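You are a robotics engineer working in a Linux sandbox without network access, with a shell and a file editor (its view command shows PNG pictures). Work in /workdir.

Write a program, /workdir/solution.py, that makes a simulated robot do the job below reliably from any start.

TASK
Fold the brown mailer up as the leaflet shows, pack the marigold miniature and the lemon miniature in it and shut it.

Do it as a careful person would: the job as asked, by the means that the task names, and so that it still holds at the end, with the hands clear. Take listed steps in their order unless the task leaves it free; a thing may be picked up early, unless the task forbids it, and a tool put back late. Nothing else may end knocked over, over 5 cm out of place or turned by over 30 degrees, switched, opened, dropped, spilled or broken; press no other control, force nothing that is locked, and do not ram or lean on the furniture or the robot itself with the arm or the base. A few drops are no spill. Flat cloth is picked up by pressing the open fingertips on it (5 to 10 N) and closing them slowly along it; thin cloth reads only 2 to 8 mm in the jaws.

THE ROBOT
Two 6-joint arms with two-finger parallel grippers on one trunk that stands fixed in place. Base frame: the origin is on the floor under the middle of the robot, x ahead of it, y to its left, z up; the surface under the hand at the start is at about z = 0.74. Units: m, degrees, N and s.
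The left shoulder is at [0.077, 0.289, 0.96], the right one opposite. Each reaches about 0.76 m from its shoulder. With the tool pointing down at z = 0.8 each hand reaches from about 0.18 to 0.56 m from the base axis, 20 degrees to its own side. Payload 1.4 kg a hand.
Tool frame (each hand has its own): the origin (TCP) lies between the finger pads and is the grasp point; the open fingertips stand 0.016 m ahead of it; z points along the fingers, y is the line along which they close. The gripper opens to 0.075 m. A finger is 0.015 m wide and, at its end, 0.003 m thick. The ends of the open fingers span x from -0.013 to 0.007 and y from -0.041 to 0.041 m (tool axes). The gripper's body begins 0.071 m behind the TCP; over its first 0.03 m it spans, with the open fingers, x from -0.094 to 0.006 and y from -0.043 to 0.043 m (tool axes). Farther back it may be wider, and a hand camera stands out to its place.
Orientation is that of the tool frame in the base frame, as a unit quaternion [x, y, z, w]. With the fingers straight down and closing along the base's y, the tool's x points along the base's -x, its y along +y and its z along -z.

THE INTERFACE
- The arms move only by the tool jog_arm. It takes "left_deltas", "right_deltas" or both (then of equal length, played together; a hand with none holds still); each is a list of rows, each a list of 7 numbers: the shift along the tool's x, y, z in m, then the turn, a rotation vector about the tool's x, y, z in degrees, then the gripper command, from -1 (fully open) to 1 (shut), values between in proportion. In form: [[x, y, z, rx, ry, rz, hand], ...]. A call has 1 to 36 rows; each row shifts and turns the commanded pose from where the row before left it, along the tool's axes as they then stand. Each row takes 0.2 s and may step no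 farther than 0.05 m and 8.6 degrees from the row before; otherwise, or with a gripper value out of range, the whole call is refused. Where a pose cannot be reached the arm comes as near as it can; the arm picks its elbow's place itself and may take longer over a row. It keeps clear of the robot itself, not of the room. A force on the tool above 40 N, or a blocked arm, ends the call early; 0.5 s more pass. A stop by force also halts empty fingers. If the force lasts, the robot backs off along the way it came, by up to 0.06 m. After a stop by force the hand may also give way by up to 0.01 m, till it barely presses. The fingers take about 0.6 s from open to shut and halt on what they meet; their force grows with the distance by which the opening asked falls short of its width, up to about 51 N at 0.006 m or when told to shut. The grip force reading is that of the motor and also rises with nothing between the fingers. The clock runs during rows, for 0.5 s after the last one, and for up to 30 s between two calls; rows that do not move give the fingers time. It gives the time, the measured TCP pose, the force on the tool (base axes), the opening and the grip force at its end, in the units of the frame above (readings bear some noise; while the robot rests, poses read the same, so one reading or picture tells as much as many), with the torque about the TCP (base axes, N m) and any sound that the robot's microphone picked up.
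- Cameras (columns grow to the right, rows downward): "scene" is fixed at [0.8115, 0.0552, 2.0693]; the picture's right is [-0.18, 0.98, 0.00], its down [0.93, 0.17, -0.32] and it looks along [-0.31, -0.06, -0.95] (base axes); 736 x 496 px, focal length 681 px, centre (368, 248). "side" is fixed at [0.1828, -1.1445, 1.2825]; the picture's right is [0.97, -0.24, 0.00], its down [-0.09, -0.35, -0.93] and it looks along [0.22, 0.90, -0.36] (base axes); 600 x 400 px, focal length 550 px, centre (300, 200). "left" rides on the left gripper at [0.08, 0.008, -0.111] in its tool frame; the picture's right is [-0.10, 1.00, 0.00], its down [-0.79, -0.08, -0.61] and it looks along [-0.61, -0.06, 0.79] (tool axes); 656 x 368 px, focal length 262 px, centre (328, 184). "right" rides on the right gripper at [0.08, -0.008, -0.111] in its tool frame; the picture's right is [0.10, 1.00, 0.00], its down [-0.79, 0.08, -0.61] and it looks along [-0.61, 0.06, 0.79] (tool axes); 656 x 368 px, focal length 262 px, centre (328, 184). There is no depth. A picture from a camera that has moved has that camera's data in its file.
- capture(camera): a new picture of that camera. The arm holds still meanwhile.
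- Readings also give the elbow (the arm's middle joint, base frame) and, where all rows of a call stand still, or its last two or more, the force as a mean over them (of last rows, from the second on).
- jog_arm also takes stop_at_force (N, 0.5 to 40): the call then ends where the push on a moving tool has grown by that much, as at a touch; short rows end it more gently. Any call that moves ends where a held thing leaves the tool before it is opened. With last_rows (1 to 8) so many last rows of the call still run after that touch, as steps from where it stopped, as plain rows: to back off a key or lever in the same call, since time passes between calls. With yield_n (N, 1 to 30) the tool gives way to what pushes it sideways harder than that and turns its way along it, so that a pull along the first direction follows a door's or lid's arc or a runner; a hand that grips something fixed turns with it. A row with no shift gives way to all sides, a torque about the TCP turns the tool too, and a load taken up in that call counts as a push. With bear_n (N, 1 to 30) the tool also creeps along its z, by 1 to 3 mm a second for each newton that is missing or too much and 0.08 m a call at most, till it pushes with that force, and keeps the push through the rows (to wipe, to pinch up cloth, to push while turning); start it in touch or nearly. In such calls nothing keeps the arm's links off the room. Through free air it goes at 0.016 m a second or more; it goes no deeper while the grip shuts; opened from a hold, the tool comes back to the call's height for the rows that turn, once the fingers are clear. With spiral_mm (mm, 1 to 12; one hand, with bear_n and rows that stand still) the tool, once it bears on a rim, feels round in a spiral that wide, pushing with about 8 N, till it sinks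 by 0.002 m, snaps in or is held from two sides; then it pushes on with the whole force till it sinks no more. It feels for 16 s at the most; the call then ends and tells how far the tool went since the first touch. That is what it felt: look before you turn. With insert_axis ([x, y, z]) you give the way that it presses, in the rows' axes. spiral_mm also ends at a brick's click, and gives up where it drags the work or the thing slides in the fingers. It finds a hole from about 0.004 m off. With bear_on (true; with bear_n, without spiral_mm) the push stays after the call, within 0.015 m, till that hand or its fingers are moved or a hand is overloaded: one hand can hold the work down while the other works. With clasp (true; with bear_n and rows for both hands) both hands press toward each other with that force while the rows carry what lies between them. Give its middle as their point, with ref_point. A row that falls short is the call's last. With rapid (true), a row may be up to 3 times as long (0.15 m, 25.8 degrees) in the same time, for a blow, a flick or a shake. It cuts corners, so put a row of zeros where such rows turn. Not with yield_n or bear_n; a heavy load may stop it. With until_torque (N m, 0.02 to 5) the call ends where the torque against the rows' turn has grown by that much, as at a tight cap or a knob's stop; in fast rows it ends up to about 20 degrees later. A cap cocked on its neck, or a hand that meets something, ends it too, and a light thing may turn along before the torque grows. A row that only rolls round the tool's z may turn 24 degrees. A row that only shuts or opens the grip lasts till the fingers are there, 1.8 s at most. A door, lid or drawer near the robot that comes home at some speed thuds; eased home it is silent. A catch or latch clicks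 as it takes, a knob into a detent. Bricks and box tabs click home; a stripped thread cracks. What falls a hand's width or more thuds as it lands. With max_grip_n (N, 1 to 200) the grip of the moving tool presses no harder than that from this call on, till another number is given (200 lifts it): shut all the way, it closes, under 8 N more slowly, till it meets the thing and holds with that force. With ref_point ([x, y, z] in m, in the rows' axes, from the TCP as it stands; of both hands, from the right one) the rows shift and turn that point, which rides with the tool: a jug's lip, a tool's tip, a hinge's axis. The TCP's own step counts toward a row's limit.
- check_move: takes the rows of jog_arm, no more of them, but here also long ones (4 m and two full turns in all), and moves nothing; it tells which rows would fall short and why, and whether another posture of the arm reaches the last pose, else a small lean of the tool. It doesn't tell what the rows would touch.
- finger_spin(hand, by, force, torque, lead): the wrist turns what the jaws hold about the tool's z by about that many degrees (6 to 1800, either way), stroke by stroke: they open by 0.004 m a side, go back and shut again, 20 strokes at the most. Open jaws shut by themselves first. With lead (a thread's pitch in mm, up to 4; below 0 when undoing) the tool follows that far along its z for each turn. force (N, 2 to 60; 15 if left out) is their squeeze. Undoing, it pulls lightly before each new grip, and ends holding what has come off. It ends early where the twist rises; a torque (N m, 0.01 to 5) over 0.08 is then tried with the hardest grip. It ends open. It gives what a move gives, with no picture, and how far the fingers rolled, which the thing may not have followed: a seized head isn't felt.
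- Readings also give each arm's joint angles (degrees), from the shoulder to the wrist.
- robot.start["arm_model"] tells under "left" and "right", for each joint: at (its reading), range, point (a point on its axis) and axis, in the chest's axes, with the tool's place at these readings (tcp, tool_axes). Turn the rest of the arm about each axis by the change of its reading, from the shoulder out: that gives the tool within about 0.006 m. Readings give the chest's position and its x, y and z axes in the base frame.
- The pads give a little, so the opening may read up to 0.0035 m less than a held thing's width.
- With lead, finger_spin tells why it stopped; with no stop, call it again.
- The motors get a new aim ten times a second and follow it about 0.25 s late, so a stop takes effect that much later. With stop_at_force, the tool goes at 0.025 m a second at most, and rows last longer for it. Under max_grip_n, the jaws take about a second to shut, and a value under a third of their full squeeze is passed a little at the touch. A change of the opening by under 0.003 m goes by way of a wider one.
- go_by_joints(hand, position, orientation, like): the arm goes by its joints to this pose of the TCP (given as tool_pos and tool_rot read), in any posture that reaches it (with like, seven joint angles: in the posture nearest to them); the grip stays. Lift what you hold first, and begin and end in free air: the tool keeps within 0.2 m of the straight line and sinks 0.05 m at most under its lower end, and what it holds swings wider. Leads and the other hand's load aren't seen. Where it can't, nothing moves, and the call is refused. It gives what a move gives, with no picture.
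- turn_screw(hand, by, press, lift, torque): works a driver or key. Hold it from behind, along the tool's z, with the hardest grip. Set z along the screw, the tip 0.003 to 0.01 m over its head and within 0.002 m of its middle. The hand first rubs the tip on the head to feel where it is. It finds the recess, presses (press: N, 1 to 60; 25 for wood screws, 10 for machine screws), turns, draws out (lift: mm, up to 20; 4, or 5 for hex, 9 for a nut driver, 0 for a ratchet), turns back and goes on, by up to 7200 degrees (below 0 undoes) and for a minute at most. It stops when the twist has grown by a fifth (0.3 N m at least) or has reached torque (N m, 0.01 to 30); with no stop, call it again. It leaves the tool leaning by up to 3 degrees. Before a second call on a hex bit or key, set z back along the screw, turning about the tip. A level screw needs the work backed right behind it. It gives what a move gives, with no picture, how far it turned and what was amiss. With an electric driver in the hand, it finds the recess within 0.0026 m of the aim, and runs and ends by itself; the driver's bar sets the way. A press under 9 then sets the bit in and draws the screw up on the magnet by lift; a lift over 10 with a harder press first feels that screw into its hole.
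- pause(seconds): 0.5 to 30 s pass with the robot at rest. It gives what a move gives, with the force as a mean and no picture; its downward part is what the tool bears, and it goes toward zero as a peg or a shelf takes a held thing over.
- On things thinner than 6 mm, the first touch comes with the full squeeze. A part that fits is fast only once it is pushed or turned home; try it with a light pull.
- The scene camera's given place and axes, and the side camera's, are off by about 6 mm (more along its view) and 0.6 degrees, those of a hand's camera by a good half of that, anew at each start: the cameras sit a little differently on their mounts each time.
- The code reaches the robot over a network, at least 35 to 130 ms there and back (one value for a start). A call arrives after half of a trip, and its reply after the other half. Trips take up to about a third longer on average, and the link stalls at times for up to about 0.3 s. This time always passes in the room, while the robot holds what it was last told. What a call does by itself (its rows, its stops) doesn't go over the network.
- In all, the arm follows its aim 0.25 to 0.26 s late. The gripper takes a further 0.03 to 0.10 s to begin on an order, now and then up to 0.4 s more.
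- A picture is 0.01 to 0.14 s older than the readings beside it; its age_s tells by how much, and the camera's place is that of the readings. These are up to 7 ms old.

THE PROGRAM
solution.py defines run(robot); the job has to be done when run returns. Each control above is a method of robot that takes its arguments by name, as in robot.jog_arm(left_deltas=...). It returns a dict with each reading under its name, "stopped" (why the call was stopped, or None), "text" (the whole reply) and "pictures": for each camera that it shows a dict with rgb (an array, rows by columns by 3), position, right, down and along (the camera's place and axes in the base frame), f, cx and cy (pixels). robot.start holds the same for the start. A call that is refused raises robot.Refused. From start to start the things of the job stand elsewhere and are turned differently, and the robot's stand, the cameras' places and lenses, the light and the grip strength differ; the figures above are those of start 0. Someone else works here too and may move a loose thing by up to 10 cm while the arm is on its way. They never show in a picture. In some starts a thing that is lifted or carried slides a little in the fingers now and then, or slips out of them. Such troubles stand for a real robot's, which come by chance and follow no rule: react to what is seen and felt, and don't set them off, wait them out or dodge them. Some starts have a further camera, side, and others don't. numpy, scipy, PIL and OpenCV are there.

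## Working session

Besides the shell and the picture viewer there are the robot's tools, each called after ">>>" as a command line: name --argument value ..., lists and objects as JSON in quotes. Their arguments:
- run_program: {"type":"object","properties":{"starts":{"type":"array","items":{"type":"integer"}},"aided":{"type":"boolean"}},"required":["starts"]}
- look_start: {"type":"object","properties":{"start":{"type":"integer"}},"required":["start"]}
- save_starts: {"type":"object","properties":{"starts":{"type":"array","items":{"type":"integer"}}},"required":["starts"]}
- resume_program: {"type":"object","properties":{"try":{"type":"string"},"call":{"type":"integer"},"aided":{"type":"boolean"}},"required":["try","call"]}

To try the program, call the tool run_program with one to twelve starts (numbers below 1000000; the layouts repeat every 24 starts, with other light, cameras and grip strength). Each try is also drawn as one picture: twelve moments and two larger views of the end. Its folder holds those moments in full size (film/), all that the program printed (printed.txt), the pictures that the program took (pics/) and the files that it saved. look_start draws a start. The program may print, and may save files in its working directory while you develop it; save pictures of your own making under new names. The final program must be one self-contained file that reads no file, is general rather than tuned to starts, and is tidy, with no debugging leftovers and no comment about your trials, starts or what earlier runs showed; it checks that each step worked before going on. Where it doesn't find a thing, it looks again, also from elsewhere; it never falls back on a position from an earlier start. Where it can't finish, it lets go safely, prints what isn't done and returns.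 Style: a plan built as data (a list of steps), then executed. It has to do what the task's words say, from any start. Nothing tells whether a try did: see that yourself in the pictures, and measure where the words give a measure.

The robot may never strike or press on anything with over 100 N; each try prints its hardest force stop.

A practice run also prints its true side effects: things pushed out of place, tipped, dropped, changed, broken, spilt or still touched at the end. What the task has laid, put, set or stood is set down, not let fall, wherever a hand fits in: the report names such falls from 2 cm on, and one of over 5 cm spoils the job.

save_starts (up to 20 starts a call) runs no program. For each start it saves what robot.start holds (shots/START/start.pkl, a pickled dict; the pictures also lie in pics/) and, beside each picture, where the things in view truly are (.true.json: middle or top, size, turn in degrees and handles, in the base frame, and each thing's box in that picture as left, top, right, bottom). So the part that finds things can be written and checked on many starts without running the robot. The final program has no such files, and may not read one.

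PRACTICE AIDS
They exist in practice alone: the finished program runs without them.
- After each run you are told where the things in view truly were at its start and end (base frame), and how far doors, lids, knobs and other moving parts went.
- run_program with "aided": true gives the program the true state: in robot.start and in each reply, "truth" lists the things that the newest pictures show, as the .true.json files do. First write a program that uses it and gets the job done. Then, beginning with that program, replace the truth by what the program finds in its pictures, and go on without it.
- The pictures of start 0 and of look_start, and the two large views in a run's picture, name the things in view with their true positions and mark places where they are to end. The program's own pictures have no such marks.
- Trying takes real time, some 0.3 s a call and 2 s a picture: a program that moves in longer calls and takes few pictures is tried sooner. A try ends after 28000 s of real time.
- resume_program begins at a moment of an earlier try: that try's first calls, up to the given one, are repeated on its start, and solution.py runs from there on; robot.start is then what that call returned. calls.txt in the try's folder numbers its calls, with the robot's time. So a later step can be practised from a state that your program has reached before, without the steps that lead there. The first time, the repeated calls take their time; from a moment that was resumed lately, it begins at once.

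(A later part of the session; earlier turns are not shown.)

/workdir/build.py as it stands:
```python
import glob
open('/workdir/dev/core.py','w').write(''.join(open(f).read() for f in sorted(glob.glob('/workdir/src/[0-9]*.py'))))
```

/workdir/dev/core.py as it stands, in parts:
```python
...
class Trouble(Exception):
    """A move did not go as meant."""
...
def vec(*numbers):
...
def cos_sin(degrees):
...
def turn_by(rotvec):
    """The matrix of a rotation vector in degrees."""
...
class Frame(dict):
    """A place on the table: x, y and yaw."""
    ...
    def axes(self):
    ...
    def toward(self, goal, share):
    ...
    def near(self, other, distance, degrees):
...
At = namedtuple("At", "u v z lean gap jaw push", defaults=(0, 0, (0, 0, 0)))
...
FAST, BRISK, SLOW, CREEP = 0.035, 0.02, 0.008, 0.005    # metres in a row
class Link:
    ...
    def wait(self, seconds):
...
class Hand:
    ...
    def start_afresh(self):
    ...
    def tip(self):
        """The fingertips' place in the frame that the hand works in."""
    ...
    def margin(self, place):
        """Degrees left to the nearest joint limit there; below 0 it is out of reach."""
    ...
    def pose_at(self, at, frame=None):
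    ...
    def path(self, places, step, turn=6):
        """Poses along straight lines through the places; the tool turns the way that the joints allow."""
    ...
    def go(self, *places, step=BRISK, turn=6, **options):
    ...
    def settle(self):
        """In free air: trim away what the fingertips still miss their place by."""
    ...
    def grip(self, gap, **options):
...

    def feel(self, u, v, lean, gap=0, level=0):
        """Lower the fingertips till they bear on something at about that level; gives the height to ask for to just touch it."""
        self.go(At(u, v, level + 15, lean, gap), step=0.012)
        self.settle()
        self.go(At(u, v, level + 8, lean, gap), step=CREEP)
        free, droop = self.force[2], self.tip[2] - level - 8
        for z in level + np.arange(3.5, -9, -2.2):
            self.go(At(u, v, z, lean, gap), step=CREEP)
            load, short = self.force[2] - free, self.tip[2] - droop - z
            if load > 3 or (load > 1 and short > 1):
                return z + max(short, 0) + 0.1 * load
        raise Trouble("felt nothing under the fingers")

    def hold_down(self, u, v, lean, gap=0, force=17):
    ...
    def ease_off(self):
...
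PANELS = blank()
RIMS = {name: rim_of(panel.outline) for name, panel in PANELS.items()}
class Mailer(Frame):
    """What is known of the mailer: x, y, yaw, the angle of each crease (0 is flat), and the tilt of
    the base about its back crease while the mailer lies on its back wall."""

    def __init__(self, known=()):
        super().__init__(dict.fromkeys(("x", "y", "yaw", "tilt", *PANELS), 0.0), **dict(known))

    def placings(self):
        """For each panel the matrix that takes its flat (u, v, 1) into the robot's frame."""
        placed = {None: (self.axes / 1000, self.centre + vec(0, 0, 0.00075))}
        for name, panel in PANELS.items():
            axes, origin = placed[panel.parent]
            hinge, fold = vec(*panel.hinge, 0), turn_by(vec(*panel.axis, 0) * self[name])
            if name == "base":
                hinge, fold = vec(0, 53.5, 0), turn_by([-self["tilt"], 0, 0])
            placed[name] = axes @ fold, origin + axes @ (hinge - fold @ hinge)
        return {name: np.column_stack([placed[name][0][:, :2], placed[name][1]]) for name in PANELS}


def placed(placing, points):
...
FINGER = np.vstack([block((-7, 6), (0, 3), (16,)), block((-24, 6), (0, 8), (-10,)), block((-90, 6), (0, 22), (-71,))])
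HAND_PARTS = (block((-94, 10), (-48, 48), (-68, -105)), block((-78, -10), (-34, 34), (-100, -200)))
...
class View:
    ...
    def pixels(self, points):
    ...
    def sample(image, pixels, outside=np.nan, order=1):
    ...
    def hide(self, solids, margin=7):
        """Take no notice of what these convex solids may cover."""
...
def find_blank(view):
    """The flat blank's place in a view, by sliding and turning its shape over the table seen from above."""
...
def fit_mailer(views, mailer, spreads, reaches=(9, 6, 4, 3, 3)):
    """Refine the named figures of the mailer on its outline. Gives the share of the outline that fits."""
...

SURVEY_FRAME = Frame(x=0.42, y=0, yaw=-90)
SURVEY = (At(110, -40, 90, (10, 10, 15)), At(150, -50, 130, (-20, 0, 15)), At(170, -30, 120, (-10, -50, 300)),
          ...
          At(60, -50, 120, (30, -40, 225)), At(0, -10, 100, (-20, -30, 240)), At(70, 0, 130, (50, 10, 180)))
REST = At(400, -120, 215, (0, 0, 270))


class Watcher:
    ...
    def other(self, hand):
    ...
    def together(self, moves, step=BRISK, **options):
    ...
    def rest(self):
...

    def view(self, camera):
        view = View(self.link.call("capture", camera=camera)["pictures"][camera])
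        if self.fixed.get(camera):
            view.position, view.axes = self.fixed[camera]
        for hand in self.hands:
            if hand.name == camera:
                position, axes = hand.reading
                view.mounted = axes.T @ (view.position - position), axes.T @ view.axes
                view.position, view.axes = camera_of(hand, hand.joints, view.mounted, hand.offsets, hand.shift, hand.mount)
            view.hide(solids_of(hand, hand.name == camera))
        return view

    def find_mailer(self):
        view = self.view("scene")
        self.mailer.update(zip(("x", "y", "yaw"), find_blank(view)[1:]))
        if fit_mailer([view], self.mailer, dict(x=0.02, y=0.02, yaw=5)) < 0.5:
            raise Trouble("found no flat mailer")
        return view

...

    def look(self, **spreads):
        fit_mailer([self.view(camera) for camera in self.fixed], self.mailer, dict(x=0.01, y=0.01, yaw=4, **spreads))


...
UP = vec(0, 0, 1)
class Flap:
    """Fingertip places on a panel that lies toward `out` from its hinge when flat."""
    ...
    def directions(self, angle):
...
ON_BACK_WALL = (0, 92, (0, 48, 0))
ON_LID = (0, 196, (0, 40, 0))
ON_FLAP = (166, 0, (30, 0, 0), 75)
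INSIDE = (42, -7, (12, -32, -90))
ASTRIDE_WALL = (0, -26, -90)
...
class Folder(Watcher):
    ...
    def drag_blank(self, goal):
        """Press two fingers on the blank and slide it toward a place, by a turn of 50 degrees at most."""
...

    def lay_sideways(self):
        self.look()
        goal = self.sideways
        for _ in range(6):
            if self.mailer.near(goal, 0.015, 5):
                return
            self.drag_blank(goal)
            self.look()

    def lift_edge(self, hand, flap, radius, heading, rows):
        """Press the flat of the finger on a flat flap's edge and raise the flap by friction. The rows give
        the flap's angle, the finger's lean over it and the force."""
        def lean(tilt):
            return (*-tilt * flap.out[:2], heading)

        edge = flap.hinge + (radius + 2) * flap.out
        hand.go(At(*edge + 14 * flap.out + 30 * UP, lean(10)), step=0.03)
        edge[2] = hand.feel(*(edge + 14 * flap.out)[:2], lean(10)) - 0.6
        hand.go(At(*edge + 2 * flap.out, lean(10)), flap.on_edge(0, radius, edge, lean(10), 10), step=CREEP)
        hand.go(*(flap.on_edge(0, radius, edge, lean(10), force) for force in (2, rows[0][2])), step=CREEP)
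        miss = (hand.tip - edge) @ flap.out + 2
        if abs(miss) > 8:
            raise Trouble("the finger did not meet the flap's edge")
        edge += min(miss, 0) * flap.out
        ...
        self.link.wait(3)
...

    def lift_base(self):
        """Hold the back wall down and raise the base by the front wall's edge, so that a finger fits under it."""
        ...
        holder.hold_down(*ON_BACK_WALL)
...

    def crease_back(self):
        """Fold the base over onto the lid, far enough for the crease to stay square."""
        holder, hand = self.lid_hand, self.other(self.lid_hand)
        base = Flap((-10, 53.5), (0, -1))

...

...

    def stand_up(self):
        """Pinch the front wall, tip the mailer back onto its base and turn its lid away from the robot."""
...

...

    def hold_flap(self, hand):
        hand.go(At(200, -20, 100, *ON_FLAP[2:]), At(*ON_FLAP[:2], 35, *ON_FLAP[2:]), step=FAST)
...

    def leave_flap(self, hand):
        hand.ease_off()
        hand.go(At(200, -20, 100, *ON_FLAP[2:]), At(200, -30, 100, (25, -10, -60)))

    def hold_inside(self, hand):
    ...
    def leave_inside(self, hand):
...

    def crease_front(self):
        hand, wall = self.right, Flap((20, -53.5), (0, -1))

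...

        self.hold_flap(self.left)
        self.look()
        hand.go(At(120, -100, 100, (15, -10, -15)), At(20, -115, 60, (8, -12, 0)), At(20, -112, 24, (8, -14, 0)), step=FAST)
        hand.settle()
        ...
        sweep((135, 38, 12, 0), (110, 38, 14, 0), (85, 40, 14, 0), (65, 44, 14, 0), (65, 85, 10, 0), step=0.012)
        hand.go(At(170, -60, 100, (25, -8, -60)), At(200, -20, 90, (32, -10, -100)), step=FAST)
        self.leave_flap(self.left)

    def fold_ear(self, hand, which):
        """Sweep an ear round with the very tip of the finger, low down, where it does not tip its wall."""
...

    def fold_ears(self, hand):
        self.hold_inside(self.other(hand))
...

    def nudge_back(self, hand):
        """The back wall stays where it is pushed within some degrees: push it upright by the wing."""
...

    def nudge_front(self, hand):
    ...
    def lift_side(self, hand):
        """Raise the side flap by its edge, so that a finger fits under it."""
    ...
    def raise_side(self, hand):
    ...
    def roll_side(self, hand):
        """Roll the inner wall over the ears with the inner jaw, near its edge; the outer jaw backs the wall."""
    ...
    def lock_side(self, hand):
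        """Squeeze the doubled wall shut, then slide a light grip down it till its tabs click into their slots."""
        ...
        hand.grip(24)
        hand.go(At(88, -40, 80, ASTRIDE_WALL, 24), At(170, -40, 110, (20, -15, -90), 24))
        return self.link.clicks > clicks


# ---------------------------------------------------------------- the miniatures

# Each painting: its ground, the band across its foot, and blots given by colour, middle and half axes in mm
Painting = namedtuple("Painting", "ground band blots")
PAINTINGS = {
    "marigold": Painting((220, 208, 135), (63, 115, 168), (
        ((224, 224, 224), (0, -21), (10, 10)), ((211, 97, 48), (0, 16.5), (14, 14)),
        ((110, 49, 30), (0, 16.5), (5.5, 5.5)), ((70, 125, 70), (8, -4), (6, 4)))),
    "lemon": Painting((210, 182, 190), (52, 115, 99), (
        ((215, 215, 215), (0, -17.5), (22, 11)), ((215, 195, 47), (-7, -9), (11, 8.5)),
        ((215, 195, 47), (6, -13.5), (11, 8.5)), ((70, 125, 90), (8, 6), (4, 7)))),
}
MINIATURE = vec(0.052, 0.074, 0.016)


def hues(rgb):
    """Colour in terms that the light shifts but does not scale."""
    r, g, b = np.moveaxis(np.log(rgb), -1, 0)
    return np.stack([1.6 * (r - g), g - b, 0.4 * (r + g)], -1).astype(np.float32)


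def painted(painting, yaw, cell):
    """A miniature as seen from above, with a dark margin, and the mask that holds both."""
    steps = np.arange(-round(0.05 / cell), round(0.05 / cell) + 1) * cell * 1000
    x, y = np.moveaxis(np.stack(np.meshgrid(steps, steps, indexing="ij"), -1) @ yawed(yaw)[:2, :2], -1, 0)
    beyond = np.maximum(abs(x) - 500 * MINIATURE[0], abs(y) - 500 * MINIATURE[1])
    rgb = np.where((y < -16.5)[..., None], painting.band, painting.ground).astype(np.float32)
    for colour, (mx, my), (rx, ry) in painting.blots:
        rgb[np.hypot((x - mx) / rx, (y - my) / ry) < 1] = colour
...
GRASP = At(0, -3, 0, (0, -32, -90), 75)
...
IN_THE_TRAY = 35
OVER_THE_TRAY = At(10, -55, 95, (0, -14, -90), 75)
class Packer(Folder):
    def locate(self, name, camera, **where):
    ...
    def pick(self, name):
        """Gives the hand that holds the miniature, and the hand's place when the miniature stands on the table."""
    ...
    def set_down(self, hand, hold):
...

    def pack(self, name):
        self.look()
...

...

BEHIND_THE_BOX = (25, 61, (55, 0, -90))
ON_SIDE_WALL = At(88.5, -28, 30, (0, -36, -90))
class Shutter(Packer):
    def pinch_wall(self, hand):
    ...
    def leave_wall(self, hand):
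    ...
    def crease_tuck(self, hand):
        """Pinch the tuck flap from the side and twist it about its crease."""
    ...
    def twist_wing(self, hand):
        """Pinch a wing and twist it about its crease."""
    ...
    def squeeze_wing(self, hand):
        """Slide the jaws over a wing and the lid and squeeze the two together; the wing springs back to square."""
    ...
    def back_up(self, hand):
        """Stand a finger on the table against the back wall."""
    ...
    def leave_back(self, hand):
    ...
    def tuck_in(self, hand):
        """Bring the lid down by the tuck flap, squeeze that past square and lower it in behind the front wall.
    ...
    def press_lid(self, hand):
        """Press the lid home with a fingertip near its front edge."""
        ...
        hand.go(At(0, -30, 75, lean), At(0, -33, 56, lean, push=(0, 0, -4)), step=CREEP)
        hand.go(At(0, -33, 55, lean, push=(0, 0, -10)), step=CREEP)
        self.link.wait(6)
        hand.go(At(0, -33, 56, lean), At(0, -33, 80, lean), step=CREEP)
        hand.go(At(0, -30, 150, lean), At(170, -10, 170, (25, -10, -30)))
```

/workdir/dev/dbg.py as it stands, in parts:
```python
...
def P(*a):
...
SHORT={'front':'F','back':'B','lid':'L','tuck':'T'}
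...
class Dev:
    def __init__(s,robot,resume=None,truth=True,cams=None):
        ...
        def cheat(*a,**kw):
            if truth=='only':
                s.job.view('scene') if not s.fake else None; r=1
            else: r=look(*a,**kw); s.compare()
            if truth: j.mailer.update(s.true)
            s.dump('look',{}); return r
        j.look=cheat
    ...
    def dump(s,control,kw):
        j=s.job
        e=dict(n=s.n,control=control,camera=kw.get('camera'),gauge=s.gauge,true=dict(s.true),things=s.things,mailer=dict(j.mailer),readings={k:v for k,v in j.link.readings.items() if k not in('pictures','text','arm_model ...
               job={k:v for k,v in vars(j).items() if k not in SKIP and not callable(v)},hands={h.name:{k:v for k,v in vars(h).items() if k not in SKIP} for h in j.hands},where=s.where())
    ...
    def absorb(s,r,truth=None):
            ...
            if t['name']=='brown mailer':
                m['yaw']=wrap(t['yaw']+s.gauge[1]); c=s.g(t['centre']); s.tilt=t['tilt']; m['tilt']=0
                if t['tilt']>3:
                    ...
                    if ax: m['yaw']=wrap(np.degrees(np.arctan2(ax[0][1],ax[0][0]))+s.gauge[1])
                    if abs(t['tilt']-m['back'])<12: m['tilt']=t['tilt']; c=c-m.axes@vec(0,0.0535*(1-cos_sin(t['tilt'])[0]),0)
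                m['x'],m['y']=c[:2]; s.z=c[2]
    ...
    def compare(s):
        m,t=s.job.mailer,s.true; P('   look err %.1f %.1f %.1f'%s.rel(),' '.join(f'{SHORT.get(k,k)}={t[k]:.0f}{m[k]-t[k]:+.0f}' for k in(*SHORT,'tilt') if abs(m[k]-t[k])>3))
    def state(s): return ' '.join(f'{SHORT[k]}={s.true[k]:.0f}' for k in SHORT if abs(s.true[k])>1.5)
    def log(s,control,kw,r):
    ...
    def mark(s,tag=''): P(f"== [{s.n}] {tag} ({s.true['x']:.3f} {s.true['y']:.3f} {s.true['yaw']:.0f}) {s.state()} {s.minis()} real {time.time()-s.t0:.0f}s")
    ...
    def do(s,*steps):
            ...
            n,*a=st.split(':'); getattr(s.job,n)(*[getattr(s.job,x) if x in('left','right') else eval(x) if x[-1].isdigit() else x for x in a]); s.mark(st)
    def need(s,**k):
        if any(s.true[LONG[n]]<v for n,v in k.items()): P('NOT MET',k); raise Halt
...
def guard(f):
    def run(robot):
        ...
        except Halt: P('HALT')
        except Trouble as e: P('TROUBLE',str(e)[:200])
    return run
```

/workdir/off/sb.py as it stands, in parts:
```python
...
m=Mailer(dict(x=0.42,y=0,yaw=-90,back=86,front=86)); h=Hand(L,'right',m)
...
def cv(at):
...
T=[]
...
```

View /workdir/v/a.jpg

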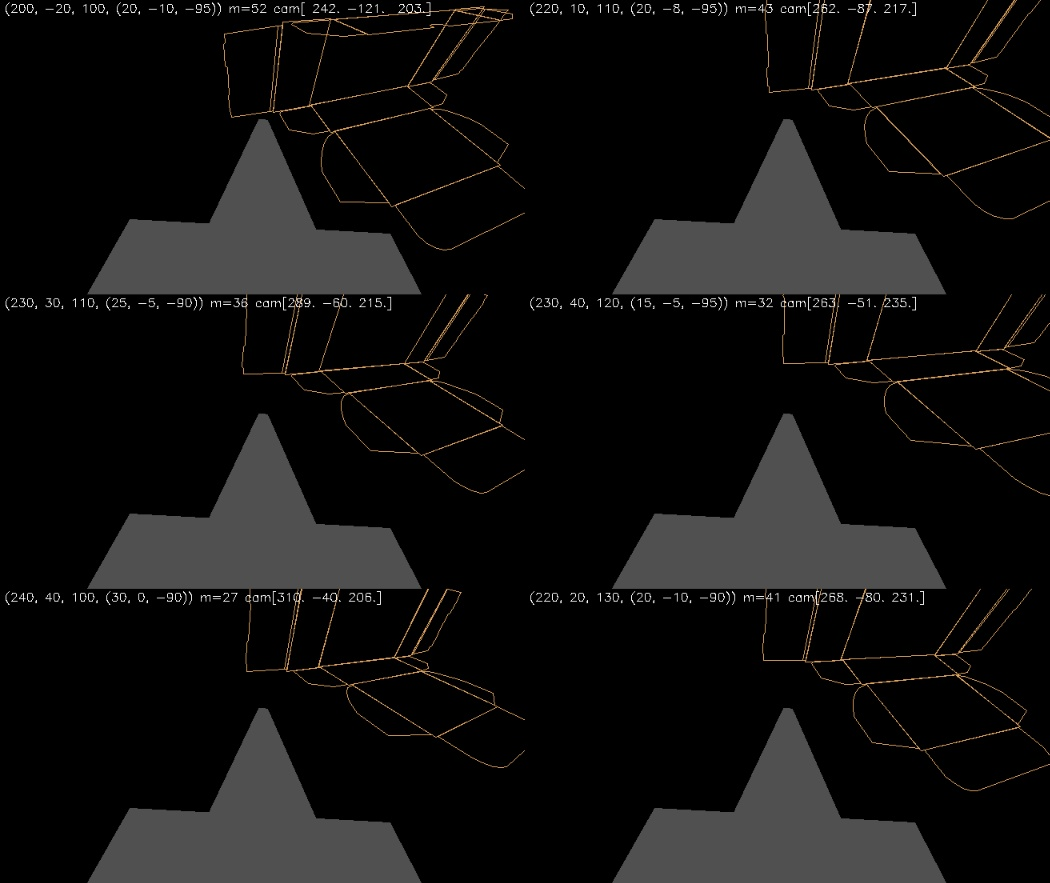

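```bash
cd /workdir; cat > off/sb2.py <<'E'
exec(open('/workdir/off/sb.py').read().split('T=[]')[0])
import itertools
pl=m.placings(); P=np.vstack([placed(pl[n],RIMS[n][:,:2]) for n in PANELS if 'left' not in n or 'wing' in n or 'ear' in n]); R=[]
for u,v_,z,lu,lv,hd in itertools.product((190,210),(-60,-40,-20),(100,120),(22,30,38),(-10,-2,6),(-100,-90,-80)):
    at=At(u,v_,z,(lu,lv,hd)); p,v=cv(at)
    v.hide([part@p.axes.T+p.position for part in [FINGER*vec(1,k,1)+vec(0,k*.006,0) for k in(1,-1)]+[HAND_PARTS[0]]])
    px=v.pixels(P); ok=(v.sample(v.hidden,px,1,0)==0)&(px[:,1]>15)&(px[:,0]<640)
    R.append((round(ok.mean(),2),round(h.margin(at)),at[:4],np.round(1000*m.axes.T@(v.position-m.centre))))
for r in sorted(R,key=lambda r:-r[0])[:10]: print(r)
E
python off/sb2.py
```

```text
(np.float64(1.0), 48, (210, -20, 120, (22, -10, -90)), array([ 262., -120.,  219.]))
(np.float64(0.99), 52, (210, -20, 100, (22, -10, -90)), array([ 262., -120.,  199.]))
(np.float64(0.99), 53, (210, -20, 100, (30, -10, -90)), array([ 277., -120.,  191.]))
(np.float64(0.99), 49, (210, -20, 120, (30, -10, -90)), array([ 277., -120.,  211.]))
(np.float64(0.98), 50, (210, -20, 100, (38, -10, -90)), array([ 290., -119.,  180.]))
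(np.float64(0.98), 37, (210, -20, 120, (30, -2, -90)), array([ 280., -104.,  223.]))
(np.float64(0.97), 55, (190, -20, 100, (30, -10, -90)), array([ 257., -120.,  191.]))
(np.float64(0.97), 49, (190, -20, 120, (22, -10, -90)), array([ 242., -120.,  219.]))
(np.float64(0.97), 51, (190, -20, 120, (30, -10, -90)), array([ 257., -120.,  211.]))
(np.float64(0.97), 49, (210, -40, 120, (22, -10, -90)), array([ 262., -140.,  219.]))
```

```bash
cd /workdir; cp -r src /tmp/src_ctx10; python - <<'E'
import re
def sub(f,a,b,n=1):
    s=open(f).read(); assert a in s,(f,a); open(f,'w').write(s.replace(a,b) if n==0 else s.replace(a,b,n))
def cut(f,a,b,new):
    s=open(f).read(); i=s.index(a); k=s.index(b,i) if b else len(s); open(f,'w').write(s[:i]+new+s[k:])
f='src/2_mailer.py'
sub(f,'''the angle of each crease (0 is flat), and the tilt of
    the base about its back crease while the mailer lies on its back wall."""''','''the angle of each crease (0 is flat), and whether it
    is lying on its back wall and lid rather than standing on its base."""''')
sub(f,'("x", "y", "yaw", "tilt", *PANELS)','("x", "y", "yaw", "lying", *PANELS)')
sub(f,'turn_by([-self["tilt"], 0, 0])','turn_by([-self["lying"] * self["back"], 0, 0])')

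f='src/4_watch.py'
sub(f,'''SURVEY_FRAME = Frame(x=0.42, y=0, yaw=-90)''','''HOME = Frame(x=0.42, y=0, yaw=-90)''')
sub(f,'SURVEY_FRAME','HOME',0)
sub(f,'''REST = At(400, -120, 215, (0, 0, 270))''','''REST = At(400, -120, 215, (0, 0, 270))
STANDBY = At(210, -20, 115, (26, -10, -90))''')
sub(f,'''    def view(self, camera):''','''    def stand_by(self, *hands):
        self.together({hand: [hand.pose_at(STANDBY, HOME)] for hand in hands or self.hands}, step=0.03)

    def view(self, camera):''')
cut(f,'    def look(self',None,'''    def views(self):
        """Pictures from the fixed cameras and from the hands that are well above the table."""
        return [self.view(camera) for camera in (*self.fixed, *(hand.name for hand in self.hands if hand.tip[2] > 50))]

    def look(self, *creases):
        fit_mailer(self.views(), self.mailer, dict(x=0.01, y=0.01, yaw=4))

    def require(self, crease, low, high=180):
        if not low <= self.mailer[crease] <= high:
            raise Trouble(f"the {crease} crease stands at {self.mailer[crease]:.0f} degrees")
''')
sub(f,'''        view = self.view("scene")
        self.mailer.update(zip(("x", "y", "yaw"), find_blank(view)[1:]))''','''        view = self.view("scene")
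        self.mailer.update(zip(("x", "y", "yaw"), find_blank(view)[1:]), lying=1)''')

f='src/5_fold.py'
cut(f,'    def lay_sideways','    def lift_edge','''    def lay_sideways(self):
        self.look()
        goal = self.sideways
        for _ in range(6):
            if self.mailer.near(goal, 0.015, 5):
                return
            self.drag_blank(goal)
            self.look()
        raise Trouble("the blank does not slide into place")

''')
cut(f,'    def lift_base','    def crease_back','''    def lift_base(self, hand):
        """Raise the base by the front wall's edge, so that a finger fits under it."""
        self.lift_edge(hand, Flap((-25, 53.5), (0, -1)), 160.2, 180,
                       ((1, 10, 7), (2, 10, 7), (3.5, 10, 7), (6, 10, 7), (15, 10, 7), (27, 6, 7), (46, 0, 5.5)))

''')
sub(f,'''    def crease_back(self):
        """Fold the base over onto the lid, far enough for the crease to stay square."""
        holder, hand = self.lid_hand, self.other(self.lid_hand)
''','''    def crease_back(self, hand, holder):
        """Fold the base over onto the lid, far enough for the crease to stay square."""
''')
cut(f,'    def stand_up','    def hold_flap','''    def fold_back(self):
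        if self.mailer["back"] < 5:
            self.lay_sideways()
        holder, hand = self.lid_hand, self.other(self.lid_hand)
        self.together({hand: [At(-25, -150, 90, (0, 10, 180))],
                       holder: [At(0, 150, 110, ON_BACK_WALL[2]), At(0, 92, 35, ON_BACK_WALL[2])]}, step=FAST)
        holder.hold_down(*ON_BACK_WALL)
        self.look("back", "front")
        for _ in range(2):
            if self.mailer["back"] < 11:
                self.lift_base(hand)
                self.look("back", "front")
        self.require("back", 11)
        self.crease_back(hand, holder)
        self.together({holder: [At(24, 200, 120, (0, 30, 0)), OVER_THE_WALL],
                       hand: [At(0, -100, 130, (0, -30, 180)), At(0, -220, 150, (0, -10, 180))]}, step=0.03)
        self.look("back", "front")
        self.require("back", 72)

    def carry_home(self, hand, hold):
        """With the front wall pinched: slide the mailer to its place, its lid away from the robot, and let go."""
        mailer = self.mailer
        frames = [mailer.toward(Frame(HOME, x=0.41), t) for t in np.linspace(0, 1, 10)]
        hand.go(*(hand.pose_at(hold._replace(z=hold.z + 3), frame) for frame in frames[1:]), step=0.012, turn=5, carrying=True)
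        mailer.update(frames[-1])
        hand.go(hold._replace(z=hold.z + 1))
        hand.grip(75)
        hand.go(At(24, -65, 80, (0, 0, 0), 75))
        self.stand_by()

    def tip_back(self):
        """Pinch the front wall of the lying mailer and tip it back onto its base."""
        hand, base = self.lid_hand, Flap((24, 53.5), (0, -1))

        def astride(radius, tilt, gap):
            return At(*base.hinge + radius * base.directions(self.mailer["back"])[0], (0, tilt, 0), gap)

        def holding(angle, tilt, force=0, height=0):
            along = base.directions(angle)[0]
            return At(*base.hinge + 107 * along + up_the_wall * vec(0, *cos_sin(90 - tilt)) + height * UP, (0, tilt, 0), push=-force * along)

        hand.go(OVER_THE_WALL, astride(190, 24, 75), step=0.03)
        hand.settle()
        hand.go(astride(160, 20, 75), astride(128, 14, 75), step=0.012)
        hand.grip(0)
        hand.check_pinch()
        hand.settle()
        up_the_wall = hand.tip[2] - 106
        hand.go(holding(85, 12, 3), holding(70, 8, 3), holding(55, 6, 2), holding(40, 4, 1), holding(25, 3), holding(10, 3),
                holding(0, 3, height=3), step=0.01, carrying=True)
        self.mailer.update(lying=0, front=45)
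        self.carry_home(hand, holding(0, 3))

    def face_mailer(self, *creases):
        """Stand by and look; if the mailer has strayed, take it back by its front wall."""
        self.stand_by()
        self.look(*creases)
        if not self.mailer.near(HOME, 0.035, 12):
            hold = At(24, -54 - 20 * cos_sin(self.mailer["front"])[0], 32, (0, 3, 0))
            hand = max(self.hands, key=lambda hand: hand.margin(hold))
            hand.go(hold._replace(z=90, gap=70), step=0.03)
            hand.settle()
            hand.go(hold._replace(gap=70), step=0.012)
            hand.grip(0)
            hand.check_pinch()
            self.carry_home(hand, hold._replace(v=-54))
            self.look("front", *creases)

    def stand_up(self):
        if self.mailer["lying"]:
            self.tip_back()
        self.face_mailer("back", "lid", "front")
        self.require("back", 60)

''')
sub(f,'''ON_LID = (0, 196, (0, 40, 0))
''','''ON_LID = (0, 196, (0, 40, 0))
OVER_THE_WALL = At(24, 130, 195, (0, 26, 0), 75)
''')
sub(f,'''    def crease_front(self):
        hand, wall''','''    def fold_front(self):
        hand, wall''')
sub(f,'''        self.hold_flap(self.left)
        self.look()
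''','''        self.hold_flap(self.left)
        self.look("front")
''')
sub(f,'''        hand.go(At(170, -60, 100, (25, -8, -60)), At(200, -20, 90, (32, -10, -100)), step=FAST)
        self.leave_flap(self.left)
''','''        hand.go(At(170, -60, 100, (25, -8, -60)), step=FAST)
        self.leave_flap(self.left)
        self.face_mailer("back", "lid", "front")
        self.require("front", 78)
''')
cut(f,'    def fold_ears','    def nudge_back','''    def fold_ears(self, side):
        hand = getattr(self, side)
        ears = {which: f"{side} {which} ear" for which in ("back", "front")}
        self.hold_inside(self.other(hand))
        self.look("back", "lid", "front", *ears.values())
        self.nudge_back(hand)
        for which, ear in ears.items():
            if self.mailer[ear] < 70:
                self.fold_ear(hand, which)
        self.leave_inside(self.other(hand))
        self.face_mailer("back", "lid", "front", *ears.values())
        for ear in ears.values():
            self.require(ear, 70, 115)

''')
sub(f,'''        hand.go(At(88, -40, 80, ASTRIDE_WALL, 24), At(170, -40, 110, (20, -15, -90), 24))
        return self.link.clicks > clicks''','''        hand.go(At(88, -40, 80, ASTRIDE_WALL, 24), At(170, -40, 110, (20, -15, -90), 24))
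        return self.link.clicks > clicks

    def fold_side(self, side):
        hand = getattr(self, side)
        outer, top, inner = creases = [f"{side} {panel}" for panel in ("outer", "top", "inner")]

        def look(*more):
            self.stand_by(hand)
            self.look(*creases, *more)

        self.hold_inside(self.other(hand))
        self.look("back", "lid", "front", *creases)
        self.nudge_back(hand)
        self.nudge_front(hand)
        look("back", "lid", "front")
        for _ in range(2):
            if self.mailer[outer] < 8:
                self.lift_side(hand)
                look()
        self.require(outer, 8)
        if self.mailer[outer] < 28:
            self.raise_side(hand)
            look()
            self.require(outer, 22)
        self.roll_side(hand)
        locked = self.lock_side(hand)
        self.leave_inside(self.other(hand))
        self.face_mailer("back", "lid", *creases)
        if not locked:
            raise Trouble("the tabs did not click into their slots")
        self.require(outer, 80)''')

f='src/1_arm.py'
sub(f,'''    def feel(self''','''    def check_pinch(self):
        if self.opening < 0.4:
            raise Trouble("the jaws caught no card")

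    def feel(self''')

f='src/6_pack.py'
cut(f,'    def pack(self',None,'''    def packed(self, name, hand):
        """Whether a miniature is seen to lie in the tray."""
        hand.go(OVER_THE_TRAY)
        seen = self.locate(name, hand.name, centre=self.mailer.centre, halves=(0.07, 0.1))
        hand.go(At(170, -50, 100, GRASP.lean, 64))
        return seen and (abs(self.mailer.axes.T @ (seen.centre - self.mailer.centre)) < (0.065, 0.032, 1)).all()

    def pack(self, name):
        hand, hold = self.pick(name)
        hand.go(hold._replace(u=190, v=-25, z=30), carrying=True)
        self.look()
        hand.go(hold._replace(u=150, v=-20, z=78), hold._replace(u=IN_THE_TRAY, v=-8, z=78), carrying=True)
        hand.settle()
        self.set_down(hand, hold._replace(u=IN_THE_TRAY, v=-4, z=hold.z + 1.5))
        if not self.packed(name, hand):
            raise Trouble(f"the {name} miniature is not in the tray")
        self.face_mailer("back", "lid")
''')

f='src/7_lid.py'
sub(f,'BEHIND_THE_BOX = (25, 61,','BEHIND_THE_BOX = (25, 65,')
sub(f,'''        hand.go(At(0, -33, 55, lean, push=(0, 0, -10)), step=CREEP)''','''        hand.go(At(0, -33, 55, lean, push=(0, 0, -10)), At(0, -37, 55, lean, push=(0, -3, -10)), step=CREEP)''')
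sub(f,'''hand.go(At(0, -33, 56, lean), At(0, -33, 80, lean), step=CREEP)''','''hand.go(At(0, -37, 56, lean), At(0, -37, 80, lean), step=CREEP)''')
sub(f,'''        hand.ease_off()
        hand.go(At(u, 85, 15, lean), At(170, 85, 35, lean)''','''        hand.go(hand.held, At(u, v + 8, 8, lean), step=SLOW)
        hand.go(At(u, 85, 15, lean), At(170, 85, 35, lean)''')
s=open(f).read()+'''
    def fold_wing(self, side):
        hand, wing = getattr(self, side), f"{side} wing"
        self.pinch_wall(self.other(hand))
        self.look("back", "lid", wing)
        if self.mailer[wing] < 45:
            self.twist_wing(hand)
            self.stand_by(hand)
            self.look("lid", wing)
            self.require(wing, 45)
        self.squeeze_wing(hand)
        self.leave_wall(self.other(hand))
        self.face_mailer("back", "lid", wing)
        self.require(wing, 80, 110)

    def fold_tuck(self):
        self.pinch_wall(self.left)
        self.look("back", "lid", "tuck")
        self.crease_tuck(self.right)
        self.leave_wall(self.left)
        self.face_mailer("back", "lid", "tuck")
        self.require("tuck", 40)

    def shut_lid(self):
        mailer = self.mailer
        if mailer["tuck"] < 40:
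            self.fold_tuck()
        if mailer["back"] + mailer["lid"] < 160:
            self.back_up(self.left)
            self.look("back", "lid", "tuck")
            self.tuck_in(self.right)
            self.leave_back(self.left)
            self.face_mailer("back", "lid", "tuck")
            self.require("lid", 160 - mailer["back"])
        self.press_lid(self.right)
        self.stand_by()
        self.link.wait(5)
        self.look("back", "lid")
        self.require("lid", 174 - mailer["back"])
'''
open(f,'w').write(s)
open('src/8_job.py','w').write('''

# ---------------------------------------------------------------- the plan

class Job(Shutter):
    def let_go(self):
        """Release whatever is held and draw both hands out the way their fingers point."""
        for hand in self.hands:
            hand.start_afresh()
            if hand.opening > 0.4:
                hand.grip(min(hand.opening + 20, 75), max_grip_n=200)
            pose = hand.wanted
            ways = [pose._replace(position=pose.position - back * pose.axes[:, 2] + 0.04 * UP) for back in (0.09, 0.06, 0.03, 0)]
            hand.go(next((way for way in ways if hand.margin(way) > 0), pose), step=0.012)
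        self.rest()

    def attempt(self, step):
        for tried in range(TRIES):
            try:
                if tried:
                    self.let_go()
                    self.look(*PANELS)
                step.action(self, *step.arguments)
                return True
            except Trouble as trouble:
                print(f"Trouble in trying to {step.what}: {trouble}")
        return False


Step = namedtuple("Step", "what action arguments", defaults=((),))
TRIES = 3
PLAN = [
    Step("find the mailer and calibrate the arms on it", Job.calibrate_all),
    Step("move the marigold miniature out of the way", Job.set_aside, ("marigold",)),
    Step("move the lemon miniature out of the way", Job.set_aside, ("lemon",)),
    Step("fold the back wall", Job.fold_back),
    Step("stand the mailer on its base", Job.stand_up),
    Step("fold the front wall", Job.fold_front),
    Step("fold the right ears in", Job.fold_ears, ("right",)),
    Step("fold the left ears in", Job.fold_ears, ("left",)),
    Step("roll and lock the left wall", Job.fold_side, ("left",)),
    Step("roll and lock the right wall", Job.fold_side, ("right",)),
    Step("pack the marigold miniature", Job.pack, ("marigold",)),
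    Step("pack the lemon miniature", Job.pack, ("lemon",)),
    Step("fold the left wing", Job.fold_wing, ("left",)),
    Step("fold the right wing", Job.fold_wing, ("right",)),
    Step("fold the tuck flap", Job.fold_tuck),
    Step("shut the lid", Job.shut_lid),
]


def run(robot):
    job = Job(robot)
    for number, step in enumerate(PLAN):
        if not job.attempt(step):
            print("Not done: " + "; ".join(step.what for step in PLAN[number:]))
            break
    try:
        job.let_go()
    except Trouble as trouble:
        print(f"The hands could not be drawn clear: {trouble}")
''')

f='dev/dbg.py'
sub(f,"s.tilt=t['tilt']; m['tilt']=0","s.tilt=t['tilt']; m['lying']=float(m['back']<3)")
sub(f,"m['tilt']=t['tilt']; c=","m['lying']=1.; c=")
sub(f,"for k in(*SHORT,'tilt')","for k in SHORT")
sub(f,"s.job.view('scene') if not s.fake else None; r=1","(s.job.views() if cams else s.job.view('scene')) if not s.fake else None; r=1")
sub(f,"s.dump('look',{}); return r","s.dump('look',{'creases':a}); return r")
sub(f,"camera=kw.get('camera'),","camera=kw.get('camera'),creases=kw.get('creases'),")
sub(f,"    def need(s","""    def plan(s,first=0,last=99):
        core.print=P
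        for i,st in list(enumerate(PLAN))[first:last]:
            ok=s.job.attempt(st); s.mark(f'{i} {st.action.__name__} {" ".join(st.arguments)}')
            if not ok: P('GAVE UP'); break
    def need(s""")
sub(f,"except Trouble as e: P('TROUBLE',str(e)[:200])","except Trouble as e: P('TROUBLE',str(e)[:200])\n        except Exception: import traceback; P('CRASH',traceback.format_exc())")
E
sed -i 's/\^==|STOP/^==|^Trouble|GAVE|CRASH|STOP/' s.sh; python build.py; python -m pyflakes dev/core.py; grep -n "def attempt" -A14 dev/core.py | head -3
```

```text
1483:    def attempt(self, step):
1484-        for tried in range(TRIES):
1485-            try:
python3.13: No module named pyflakes
```

```bash
cd /workdir; python - <<'E'
s=open('dev/dbg.py').read()
s=s.replace("ok=s.job.attempt(st);","ok=s.job.attempt(st._replace(action=lambda job,*a:getattr(job,st.action.__name__)(*a)));")
open('dev/dbg.py','w').write(s)
E
time python off/t.py fold_back,stand_up,fold_front,fold_ears:right,fold_ears:left,fold_side:left,fold_side:right yaw=-48 x=0.454 y=0.009 only=0 2>&1 | grep -E "^==|TROUBLE|drag|Error|File|^\['|carry|tip_back" | cut -c1-190
```

```text
[1 3s] drag_blank<lay_sideways:  l(61 170 12.2) F(13 -7 1) r(50 -80 12.2) F(1 -1 3)   | gap120 lim(12, 'l', 14, 68, 45, 59, 89, 14)
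[2 5s] drag_blank<lay_sideways:  l(60 170 2.1) F(-0 1 11) r(50 -80 1.4) F(1 -2 11)  l.f:L=9 r.f:F=5 | gap120 lim(12, 'l', 14, 68, 45, 58, 89, 14)
[3 12s] drag_blank<lay_sideways:  l(152 82 0.0) F(-6 6 3) r(52 -79 1.9) F(-2 -10 7)  r.f:F=7 l.f:L=10 l.f:lw=11 l.f:table=17 | gap120 lim(13, 'l', 14, 70, 46, 58, 90, 14)
[4 17s] drag_blank<lay_sideways:  box(-3 -5 5 t0) l(177 36 1.0) F(-4 15 8)  l.f:table=29 r.f:F=6 l.f:li=19 | gap120 lim(46, 'l')
[5 21s] drag_blank<lay_sideways:  box(-3 -5 5 t0) l(177 38 60.6) F(-2 -1 -4) r(54 -80 62.4) F(1 -2 -2)  l.f:table=7 r.f:F=5 l.f:li=10 | gap120 lim(27, 'r')
[6 23s] drag_blank<lay_sideways:  l(60 172 11.7) F(15 -9 1) r(50 -80 11.1) F(2 1 2)   | gap120 lim(5, 'l', 14, 71, 39, 67, 90, 13)
[7 24s] drag_blank<lay_sideways:  l(61 170 1.5) F(-10 6 10) r(50 -80 1.5) F(1 -0 9)  l.f:L=5 r.f:F=4 | gap120 lim(6, 'l', 14, 71, 40, 66, 90, 13)
[8 32s] drag_blank<lay_sideways:  l(149 89 0.1) F(-7 6 2) r(52 -79 1.9) F(-2 -12 6)  r.f:F=6 l.f:L=11 l.f:lw=11 l.f:table=18 | gap120 lim(8, 'l', 14, 72, 42, 65, 90, 14)
[9 37s] drag_blank<lay_sideways:  l(176 52 1.1) F(-7 18 8)  l.f:table=12 r.f:F=3 l.f:li=17 | gap120 lim(48, 'l')
[10 41s] drag_blank<lay_sideways:  l(177 53 60.9) F(-1 -1 -4) r(53 -78 63.1) F(1 -2 -2)  r.f:F=3 l.f:li=17 | gap120 lim(27, 'r')
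[11 43s] drag_blank<lay_sideways:  l(61 170 12.1) F(13 -8 1) r(50 -80 12.0) F(2 1 2)   | gap120 lim(11, 'l', 14, 69, 44, 65, 90, 13)
[12 44s] drag_blank<lay_sideways:  l(61 170 1.5) F(2 -0 10) r(50 -80 1.5) F(1 -0 9)  l.f:L=8 r.f:F=3 | gap120 lim(11, 'l', 14, 69, 44, 64, 90, 13)
[13 52s] drag_blank<lay_sideways:  l(145 92 0.0) F(-8 6 2) r(52 -79 1.8) F(-2 -12 6)  r.f:F=5 l.f:L=10 l.f:lw=12 l.f:table=17 | gap120 lim(11, 'l', 14, 71, 45, 63, 90, 13)
[14 57s] drag_blank<lay_sideways:  l(174 54 1.0) F(-7 17 8)  l.f:table=14 r.f:F=3 l.f:li=16 | gap120 lim(48, 'l')
[15 60s] drag_blank<lay_sideways:  l(173 55 60.7) F(-1 -1 -4) r(52 -78 63.1) F(1 -2 -2)  r.f:F=3 l.f:li=16 l.f:table=2 | gap120 lim(26, 'r')
[16 62s] drag_blank<lay_sideways:  l(60 170 12.0) F(-0 -1 3) r(50 -80 12.0) F(2 1 2)   | gap120 lim(5, 'l', 14, 66, 39, 74, 90, 13)
[17 64s] drag_blank<lay_sideways:  l(60 170 1.5) F(-2 1 10) r(50 -80 1.5) F(1 -0 9)  l.f:L=8 r.f:F=3 | gap120 lim(13, 'l', 14, 68, 46, 64, 90, 13)
[18 71s] drag_blank<lay_sideways:  l(144 93 0.0) F(-7 5 2) r(51 -79 1.8) F(-2 -12 6)  r.f:F=5 l.f:L=11 l.f:lw=11 l.f:table=18 | gap120 lim(14, 'l', 14, 70, 47, 62, 90, 13)
[19 77s] drag_blank<lay_sideways:  l(175 54 1.0) F(-7 16 8)  l.f:table=14 r.f:F=3 l.f:li=16 | gap120 lim(48, 'l')
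[20 80s] drag_blank<lay_sideways:  l(173 55 60.6) F(-1 -1 -4) r(52 -78 63.1) F(1 -2 -2)  r.f:F=3 l.f:li=16 | gap120 lim(26, 'r')
[21 82s] drag_blank<lay_sideways:  l(60 170 12.0) F(-0 -1 3) r(50 -80 12.0) F(2 1 2)   | gap120 lim(8, 'l', 14, 65, 42, 73, 90, 13)
[22 84s] drag_blank<lay_sideways:  l(60 170 1.5) F(-2 0 10) r(50 -80 1.5) F(1 -0 9)  l.f:L=7 r.f:F=3 | gap120 lim(15, 'l', 14, 67, 48, 63, 90, 13)
[23 91s] drag_blank<lay_sideways:  l(143 94 0.0) F(-7 5 2) r(51 -80 1.8) F(-2 -12 7)  r.f:F=5 l.f:L=11 l.f:lw=11 l.f:table=16 | gap120 lim(17, 'l')
[24 97s] drag_blank<lay_sideways:  l(175 54 0.9) F(-8 16 8)  l.f:table=13 r.f:F=3 l.f:li=15 | gap120 lim(48, 'l')
[25 100s] drag_blank<lay_sideways:  l(174 54 60.5) F(-1 -1 -4) r(52 -79 63.1) F(1 -2 -2)  r.f:F=3 l.f:li=15 l.f:table=1 | gap120 lim(26, 'r')
[26 102s] drag_blank<lay_sideways:  l(60 170 12.0) F(-0 -1 3) r(50 -80 12.0) F(2 1 2)   | gap120 lim(10, 'l', 14, 64, 44, 72, 90, 13)
[27 103s] drag_blank<lay_sideways:  l(60 170 1.5) F(-2 -0 10) r(50 -80 1.5) F(1 -0 9)  l.f:L=7 r.f:F=3 | gap120 lim(18, 'l')
[28 111s] drag_blank<lay_sideways:  l(148 89 0.1) F(-7 5 2) r(51 -80 1.8) F(-2 -12 7)  r.f:F=5 l.f:L=10 l.f:lw=12 l.f:table=17 | gap120 lim(19, 'l')
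[29 115s] drag_blank<lay_sideways:  l(175 54 0.8) F(-7 15 8)  l.f:table=14 r.f:F=3 l.f:li=14 | gap120 lim(49, 'l')
[30 118s] drag_blank<lay_sideways:  l(174 54 60.4) F(-1 -1 -4) r(52 -79 62.9) F(1 -1 -2)  l.f:table=2 r.f:F=3 l.f:li=13 | gap120 lim(26, 'r')
TROUBLE the blank does not slide into place 
['<module>:9', 'do:104', 'fold_back:862', 'lay_sideways:811']
real	0m41.069s
user	0m40.833s
sys	0m0.126s
```

```bash
cd /workdir; time python off/t.py fold_back,stand_up,fold_front,fold_ears:right,fold_ears:left,fold_side:left,fold_side:right yaw=0 x=0.39 y=-0.01 only=0 2>&1 | sed 's/  */ /g' > /tmp/o.txt; grep -E "^==|TROUBLE|Error|File|^\['|carry|tip_back|stand_by" /tmp/o.txt | cut -c1-190; grep -n "def do" -A3 dev/dbg.py
```

```text
== [35] fold_back (0.390 -0.010 -0) F=-2 B=83 real 12s
[36 73s] tip_back<stand_up: box(0 0 0 t82) l(24 31 188.3) F(6 5 -1) o75.0 | gap120 lim(27, 'l')
[37 74s] tip_back<stand_up: box(0 -1 0 t82) l(24 38 127.1) F(3 3 2) o75.0 | gap120 lim(32, 'l')
[38 76s] grip<tip_back: F=14 B=91 box(3 -27 1 t91) l(22 34 130.6) F(3 2 9) l.f:F=22 | gap120 lim(35, 'l')
TROUBLE the jaws caught no card 
['<module>:9', 'do:104', 'stand_up:930', 'tip_back:905', 'check_pinch:336']
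102:    def do(s,*steps):
103-        for st in steps:
104-            n,*a=st.split(':'); getattr(s.job,n)(*[getattr(s.job,x) if x in('left','right') else eval(x) if x[-1].isdigit() else x for x in a]); s.mark(st)
105-    def plan(s,first=0,last=99):
real	0m13.819s
user	0m13.908s
sys	0m0.085s
```

```bash
cd /workdir; grep -E "stand_up" runs/056_start4/out.txt | cut -c1-170; sed -i 's/r\[h+._opening.\]=max(0,s.opening(h))/r[h+"_opening"]=max(0,s.opening(h))+0.001*any(k.startswith(h[0]+".f:") and "table" not in k and v>15 for k,v in s.touch.items())*(s.opening(h)<0.001)/' dev/sim.py;  time python off/t.py fold_back,stand_up,fold_front,fold_ears:right,fold_ears:left,fold_side:left,fold_side:right yaw=0 x=0.39 y=-0.01 only=0 2>&1 | sed 's/  */ /g' > /tmp/o.txt; grep -E "^==|TROUBLE|Error|File|^\['|carry|tip_back|stand_by" /tmp/o.txt | cut -c1-190
```

```text
[89 182s] stand_up: B=82 box(-0 -1 -0 t82) l(22 128 194.9) F(-1 -0 -3) o75.0 r(1 -217 150.3) F(1 0 -4)
[91 184s] stand_up:  box(0 0 0 t82) l(23 27 188.6) F(6 4 -1) o75.0
[92 186s] stand_up:  box(0 0 0 t82) l(25 35 126.1) F(-0 0 2) o75.0
[93 188s] grip<stand_up: B=99 box(1 -45 1 t103) l(24 36 124.6) F(3 1 1) o1.1
[94 192s] stand_up: F=90 B=71 rbe=0 box(1 3 0 t2) l(23 -53 22.7) F(3 2 3) o1.1
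[95 197s] stand_up:  box(23 13 -84 t1) l(31 31 22.3) F(-4 -5 0) o1.1
[96 198s] stand_up:  box(2 2 0 t1) l(21 -50 20.8) F(4 -5 1) o1.1
[97 200s] grip<stand_up: F=51 box(2 18 0 t0) l(23 -51 20.2) F(-2 1 1) o75.0
[98 201s] stand_up:  box(2 18 0 t0) l(23 -65 81.1) F(-5 5 -1) o75.0
[99 204s] stand_up: L=5 box(2 18 0 t0) l(230 -60 131.0) F(-1 6 -0) r(230 -57 130.1) F(0 4 0)
== [100] stand_up (0.428 -0.002 -90) F=52 B=73 L=5  real 361s
== [35] fold_back (0.390 -0.010 -0) F=-2 B=83 real 12s
[36 73s] tip_back<stand_up: box(0 0 0 t82) l(24 31 188.3) F(6 5 -1) o75.0 | gap120 lim(27, 'l')
[37 74s] tip_back<stand_up: box(0 -1 0 t82) l(24 38 127.1) F(3 3 2) o75.0 | gap120 lim(32, 'l')
[38 76s] grip<tip_back: F=14 B=91 box(3 -27 1 t91) l(22 34 130.6) F(3 2 9) o1.0 l.f:F=22 | gap120 lim(35, 'l')
[39 80s] tip_back<stand_up: F=91 B=69 box(-4 12 0 t0) l(27 -41 24.7) F(5 7 4) o1.1 l.f:F=82 | gap86 lim(24, 'l')
[40 84s] carry_home<tip_back: box(23 15 -89 t2) l(31 38 25.4) F(-5 -5 -0) o1.4 l.f:F=76 | gap87 lim(31, 'l')
[41 85s] carry_home<tip_back: box(-4 3 -1 t0) l(29 -49 22.8) F(2 -3 3) o1.0 l.f:F=28 | gap120 lim(37, 'l')
[42 86s] grip<carry_home: F=50 B=72 box(-4 25 -0 t0) l(29 -51 22.0) F(0 -1 2) o75.0 l.f:F=24 | gap120 lim(38, 'l')
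[43 87s] carry_home<tip_back: box(-4 25 -0 t0) l(27 -67 76.5) F(-5 6 -1) o75.0 | gap114 lim(32, 'l')
[44 91s] stand_by<carry_home: box(-4 25 -0 t0) l(213 -12 111.7) F(0 7 -1) r(210 -10 115.2) F(-1 7 -0) | gap120 lim(29, 'r')
[45 92s] stand_by<face_mailer: box(-4 25 -0 t0) l(213 -12 111.8) F(0 7 -1) r(210 -10 115.2) F(-1 7 -0) | gap120 lim(50, 'r')
== [45] stand_up (0.435 0.004 -90) F=49 B=70 real 15s
[59 126s] stand_by<face_mailer: box(-1 3 1 t0) l(206 -36 115.0) F(-0 6 -2) r(214 -33 114.8) F(-1 -7 0) | gap120 lim(49, 'l')
== [59] fold_front (0.438 0.005 -90) F=84 B=64 real 20s
 File "/workdir/off/t.py", line 9, in <module>
 File "/workdir/dev/dbg.py", line 104, in do
 File "/workdir/dev/core.py", line 999, in fold_ears
TypeError: attribute name must be string, not 'Hand'
real	0m20.622s
user	0m20.714s
sys	0m0.076s
```

```bash
cd /workdir; sed -i "s/getattr(s.job,x) if x in('left','right') else/getattr(s.job,x) if x in('left','right') and n not in('fold_ears','fold_side','fold_wing') else/" dev/dbg.py;  time python off/t.py fold_back,stand_up,fold_front,fold_ears:right,fold_ears:left,fold_side:left,fold_side:right,fold_wing:left,fold_wing:right,fold_tuck,shut_lid yaw=180 x=0.39 y=0.01 only=0 2>&1 | sed 's/  */ /g' > /tmp/o.txt; grep -E "^==|TROUBLE|Error|File|^\['|stand_by.*\.[a-z]+:" /tmp/o.txt | cut -c1-190
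```

```text
== [35] fold_back (0.390 0.010 -179) F=-3 B=83 real 12s
== [45] stand_up (0.431 0.001 -90) F=47 B=71 real 14s
== [59] fold_front (0.433 0.001 -89) F=85 B=64 rfe=-2 rbe=-2 real 19s
== [83] fold_ears:right (0.434 0.000 -89) F=70 B=75 lfe=-2 rfe=88 rbe=89 rw=2 real 27s
== [107] fold_ears:left (0.434 0.001 -90) F=70 B=64 L=2 lfe=87 lbe=89 lw=3 rfe=89 rbe=89 rw=2 real 35s
[119 270s] stand_by<look: l(208 -33 115.0) F(-2 1 -4) r.f:base=18 | gap120 lim(49, 'l')
[132 292s] stand_by<look: B=68 l(208 -32 114.9) F(2 7 -0) r.f:base=18 | gap120 lim(43, 'l')
[145 314s] stand_by<look: l(208 -32 114.9) F(2 7 -0) r.f:base=18 | gap120 lim(43, 'l')
[151 325s] stand_by<look: l(208 -32 114.8) F(2 6 -2) r.f:base=19 | gap120 lim(49, 'l')
TROUBLE the tabs did not click into their slots 
['<module>:9', 'do:104', 'fold_side:1107']
real	0m52.261s
user	0m52.369s
sys	0m0.068s
```

```bash
cd /workdir; cat > solution.py <<'E'
import sys; sys.path.insert(0,'/workdir/dev')
from dbg import *
@guard
def run(robot):
    d=Dev(robot,truth='only',cams=True); d.plan(); d.do('let_go','look')
E
python build.py
```

```text
(no output)
```

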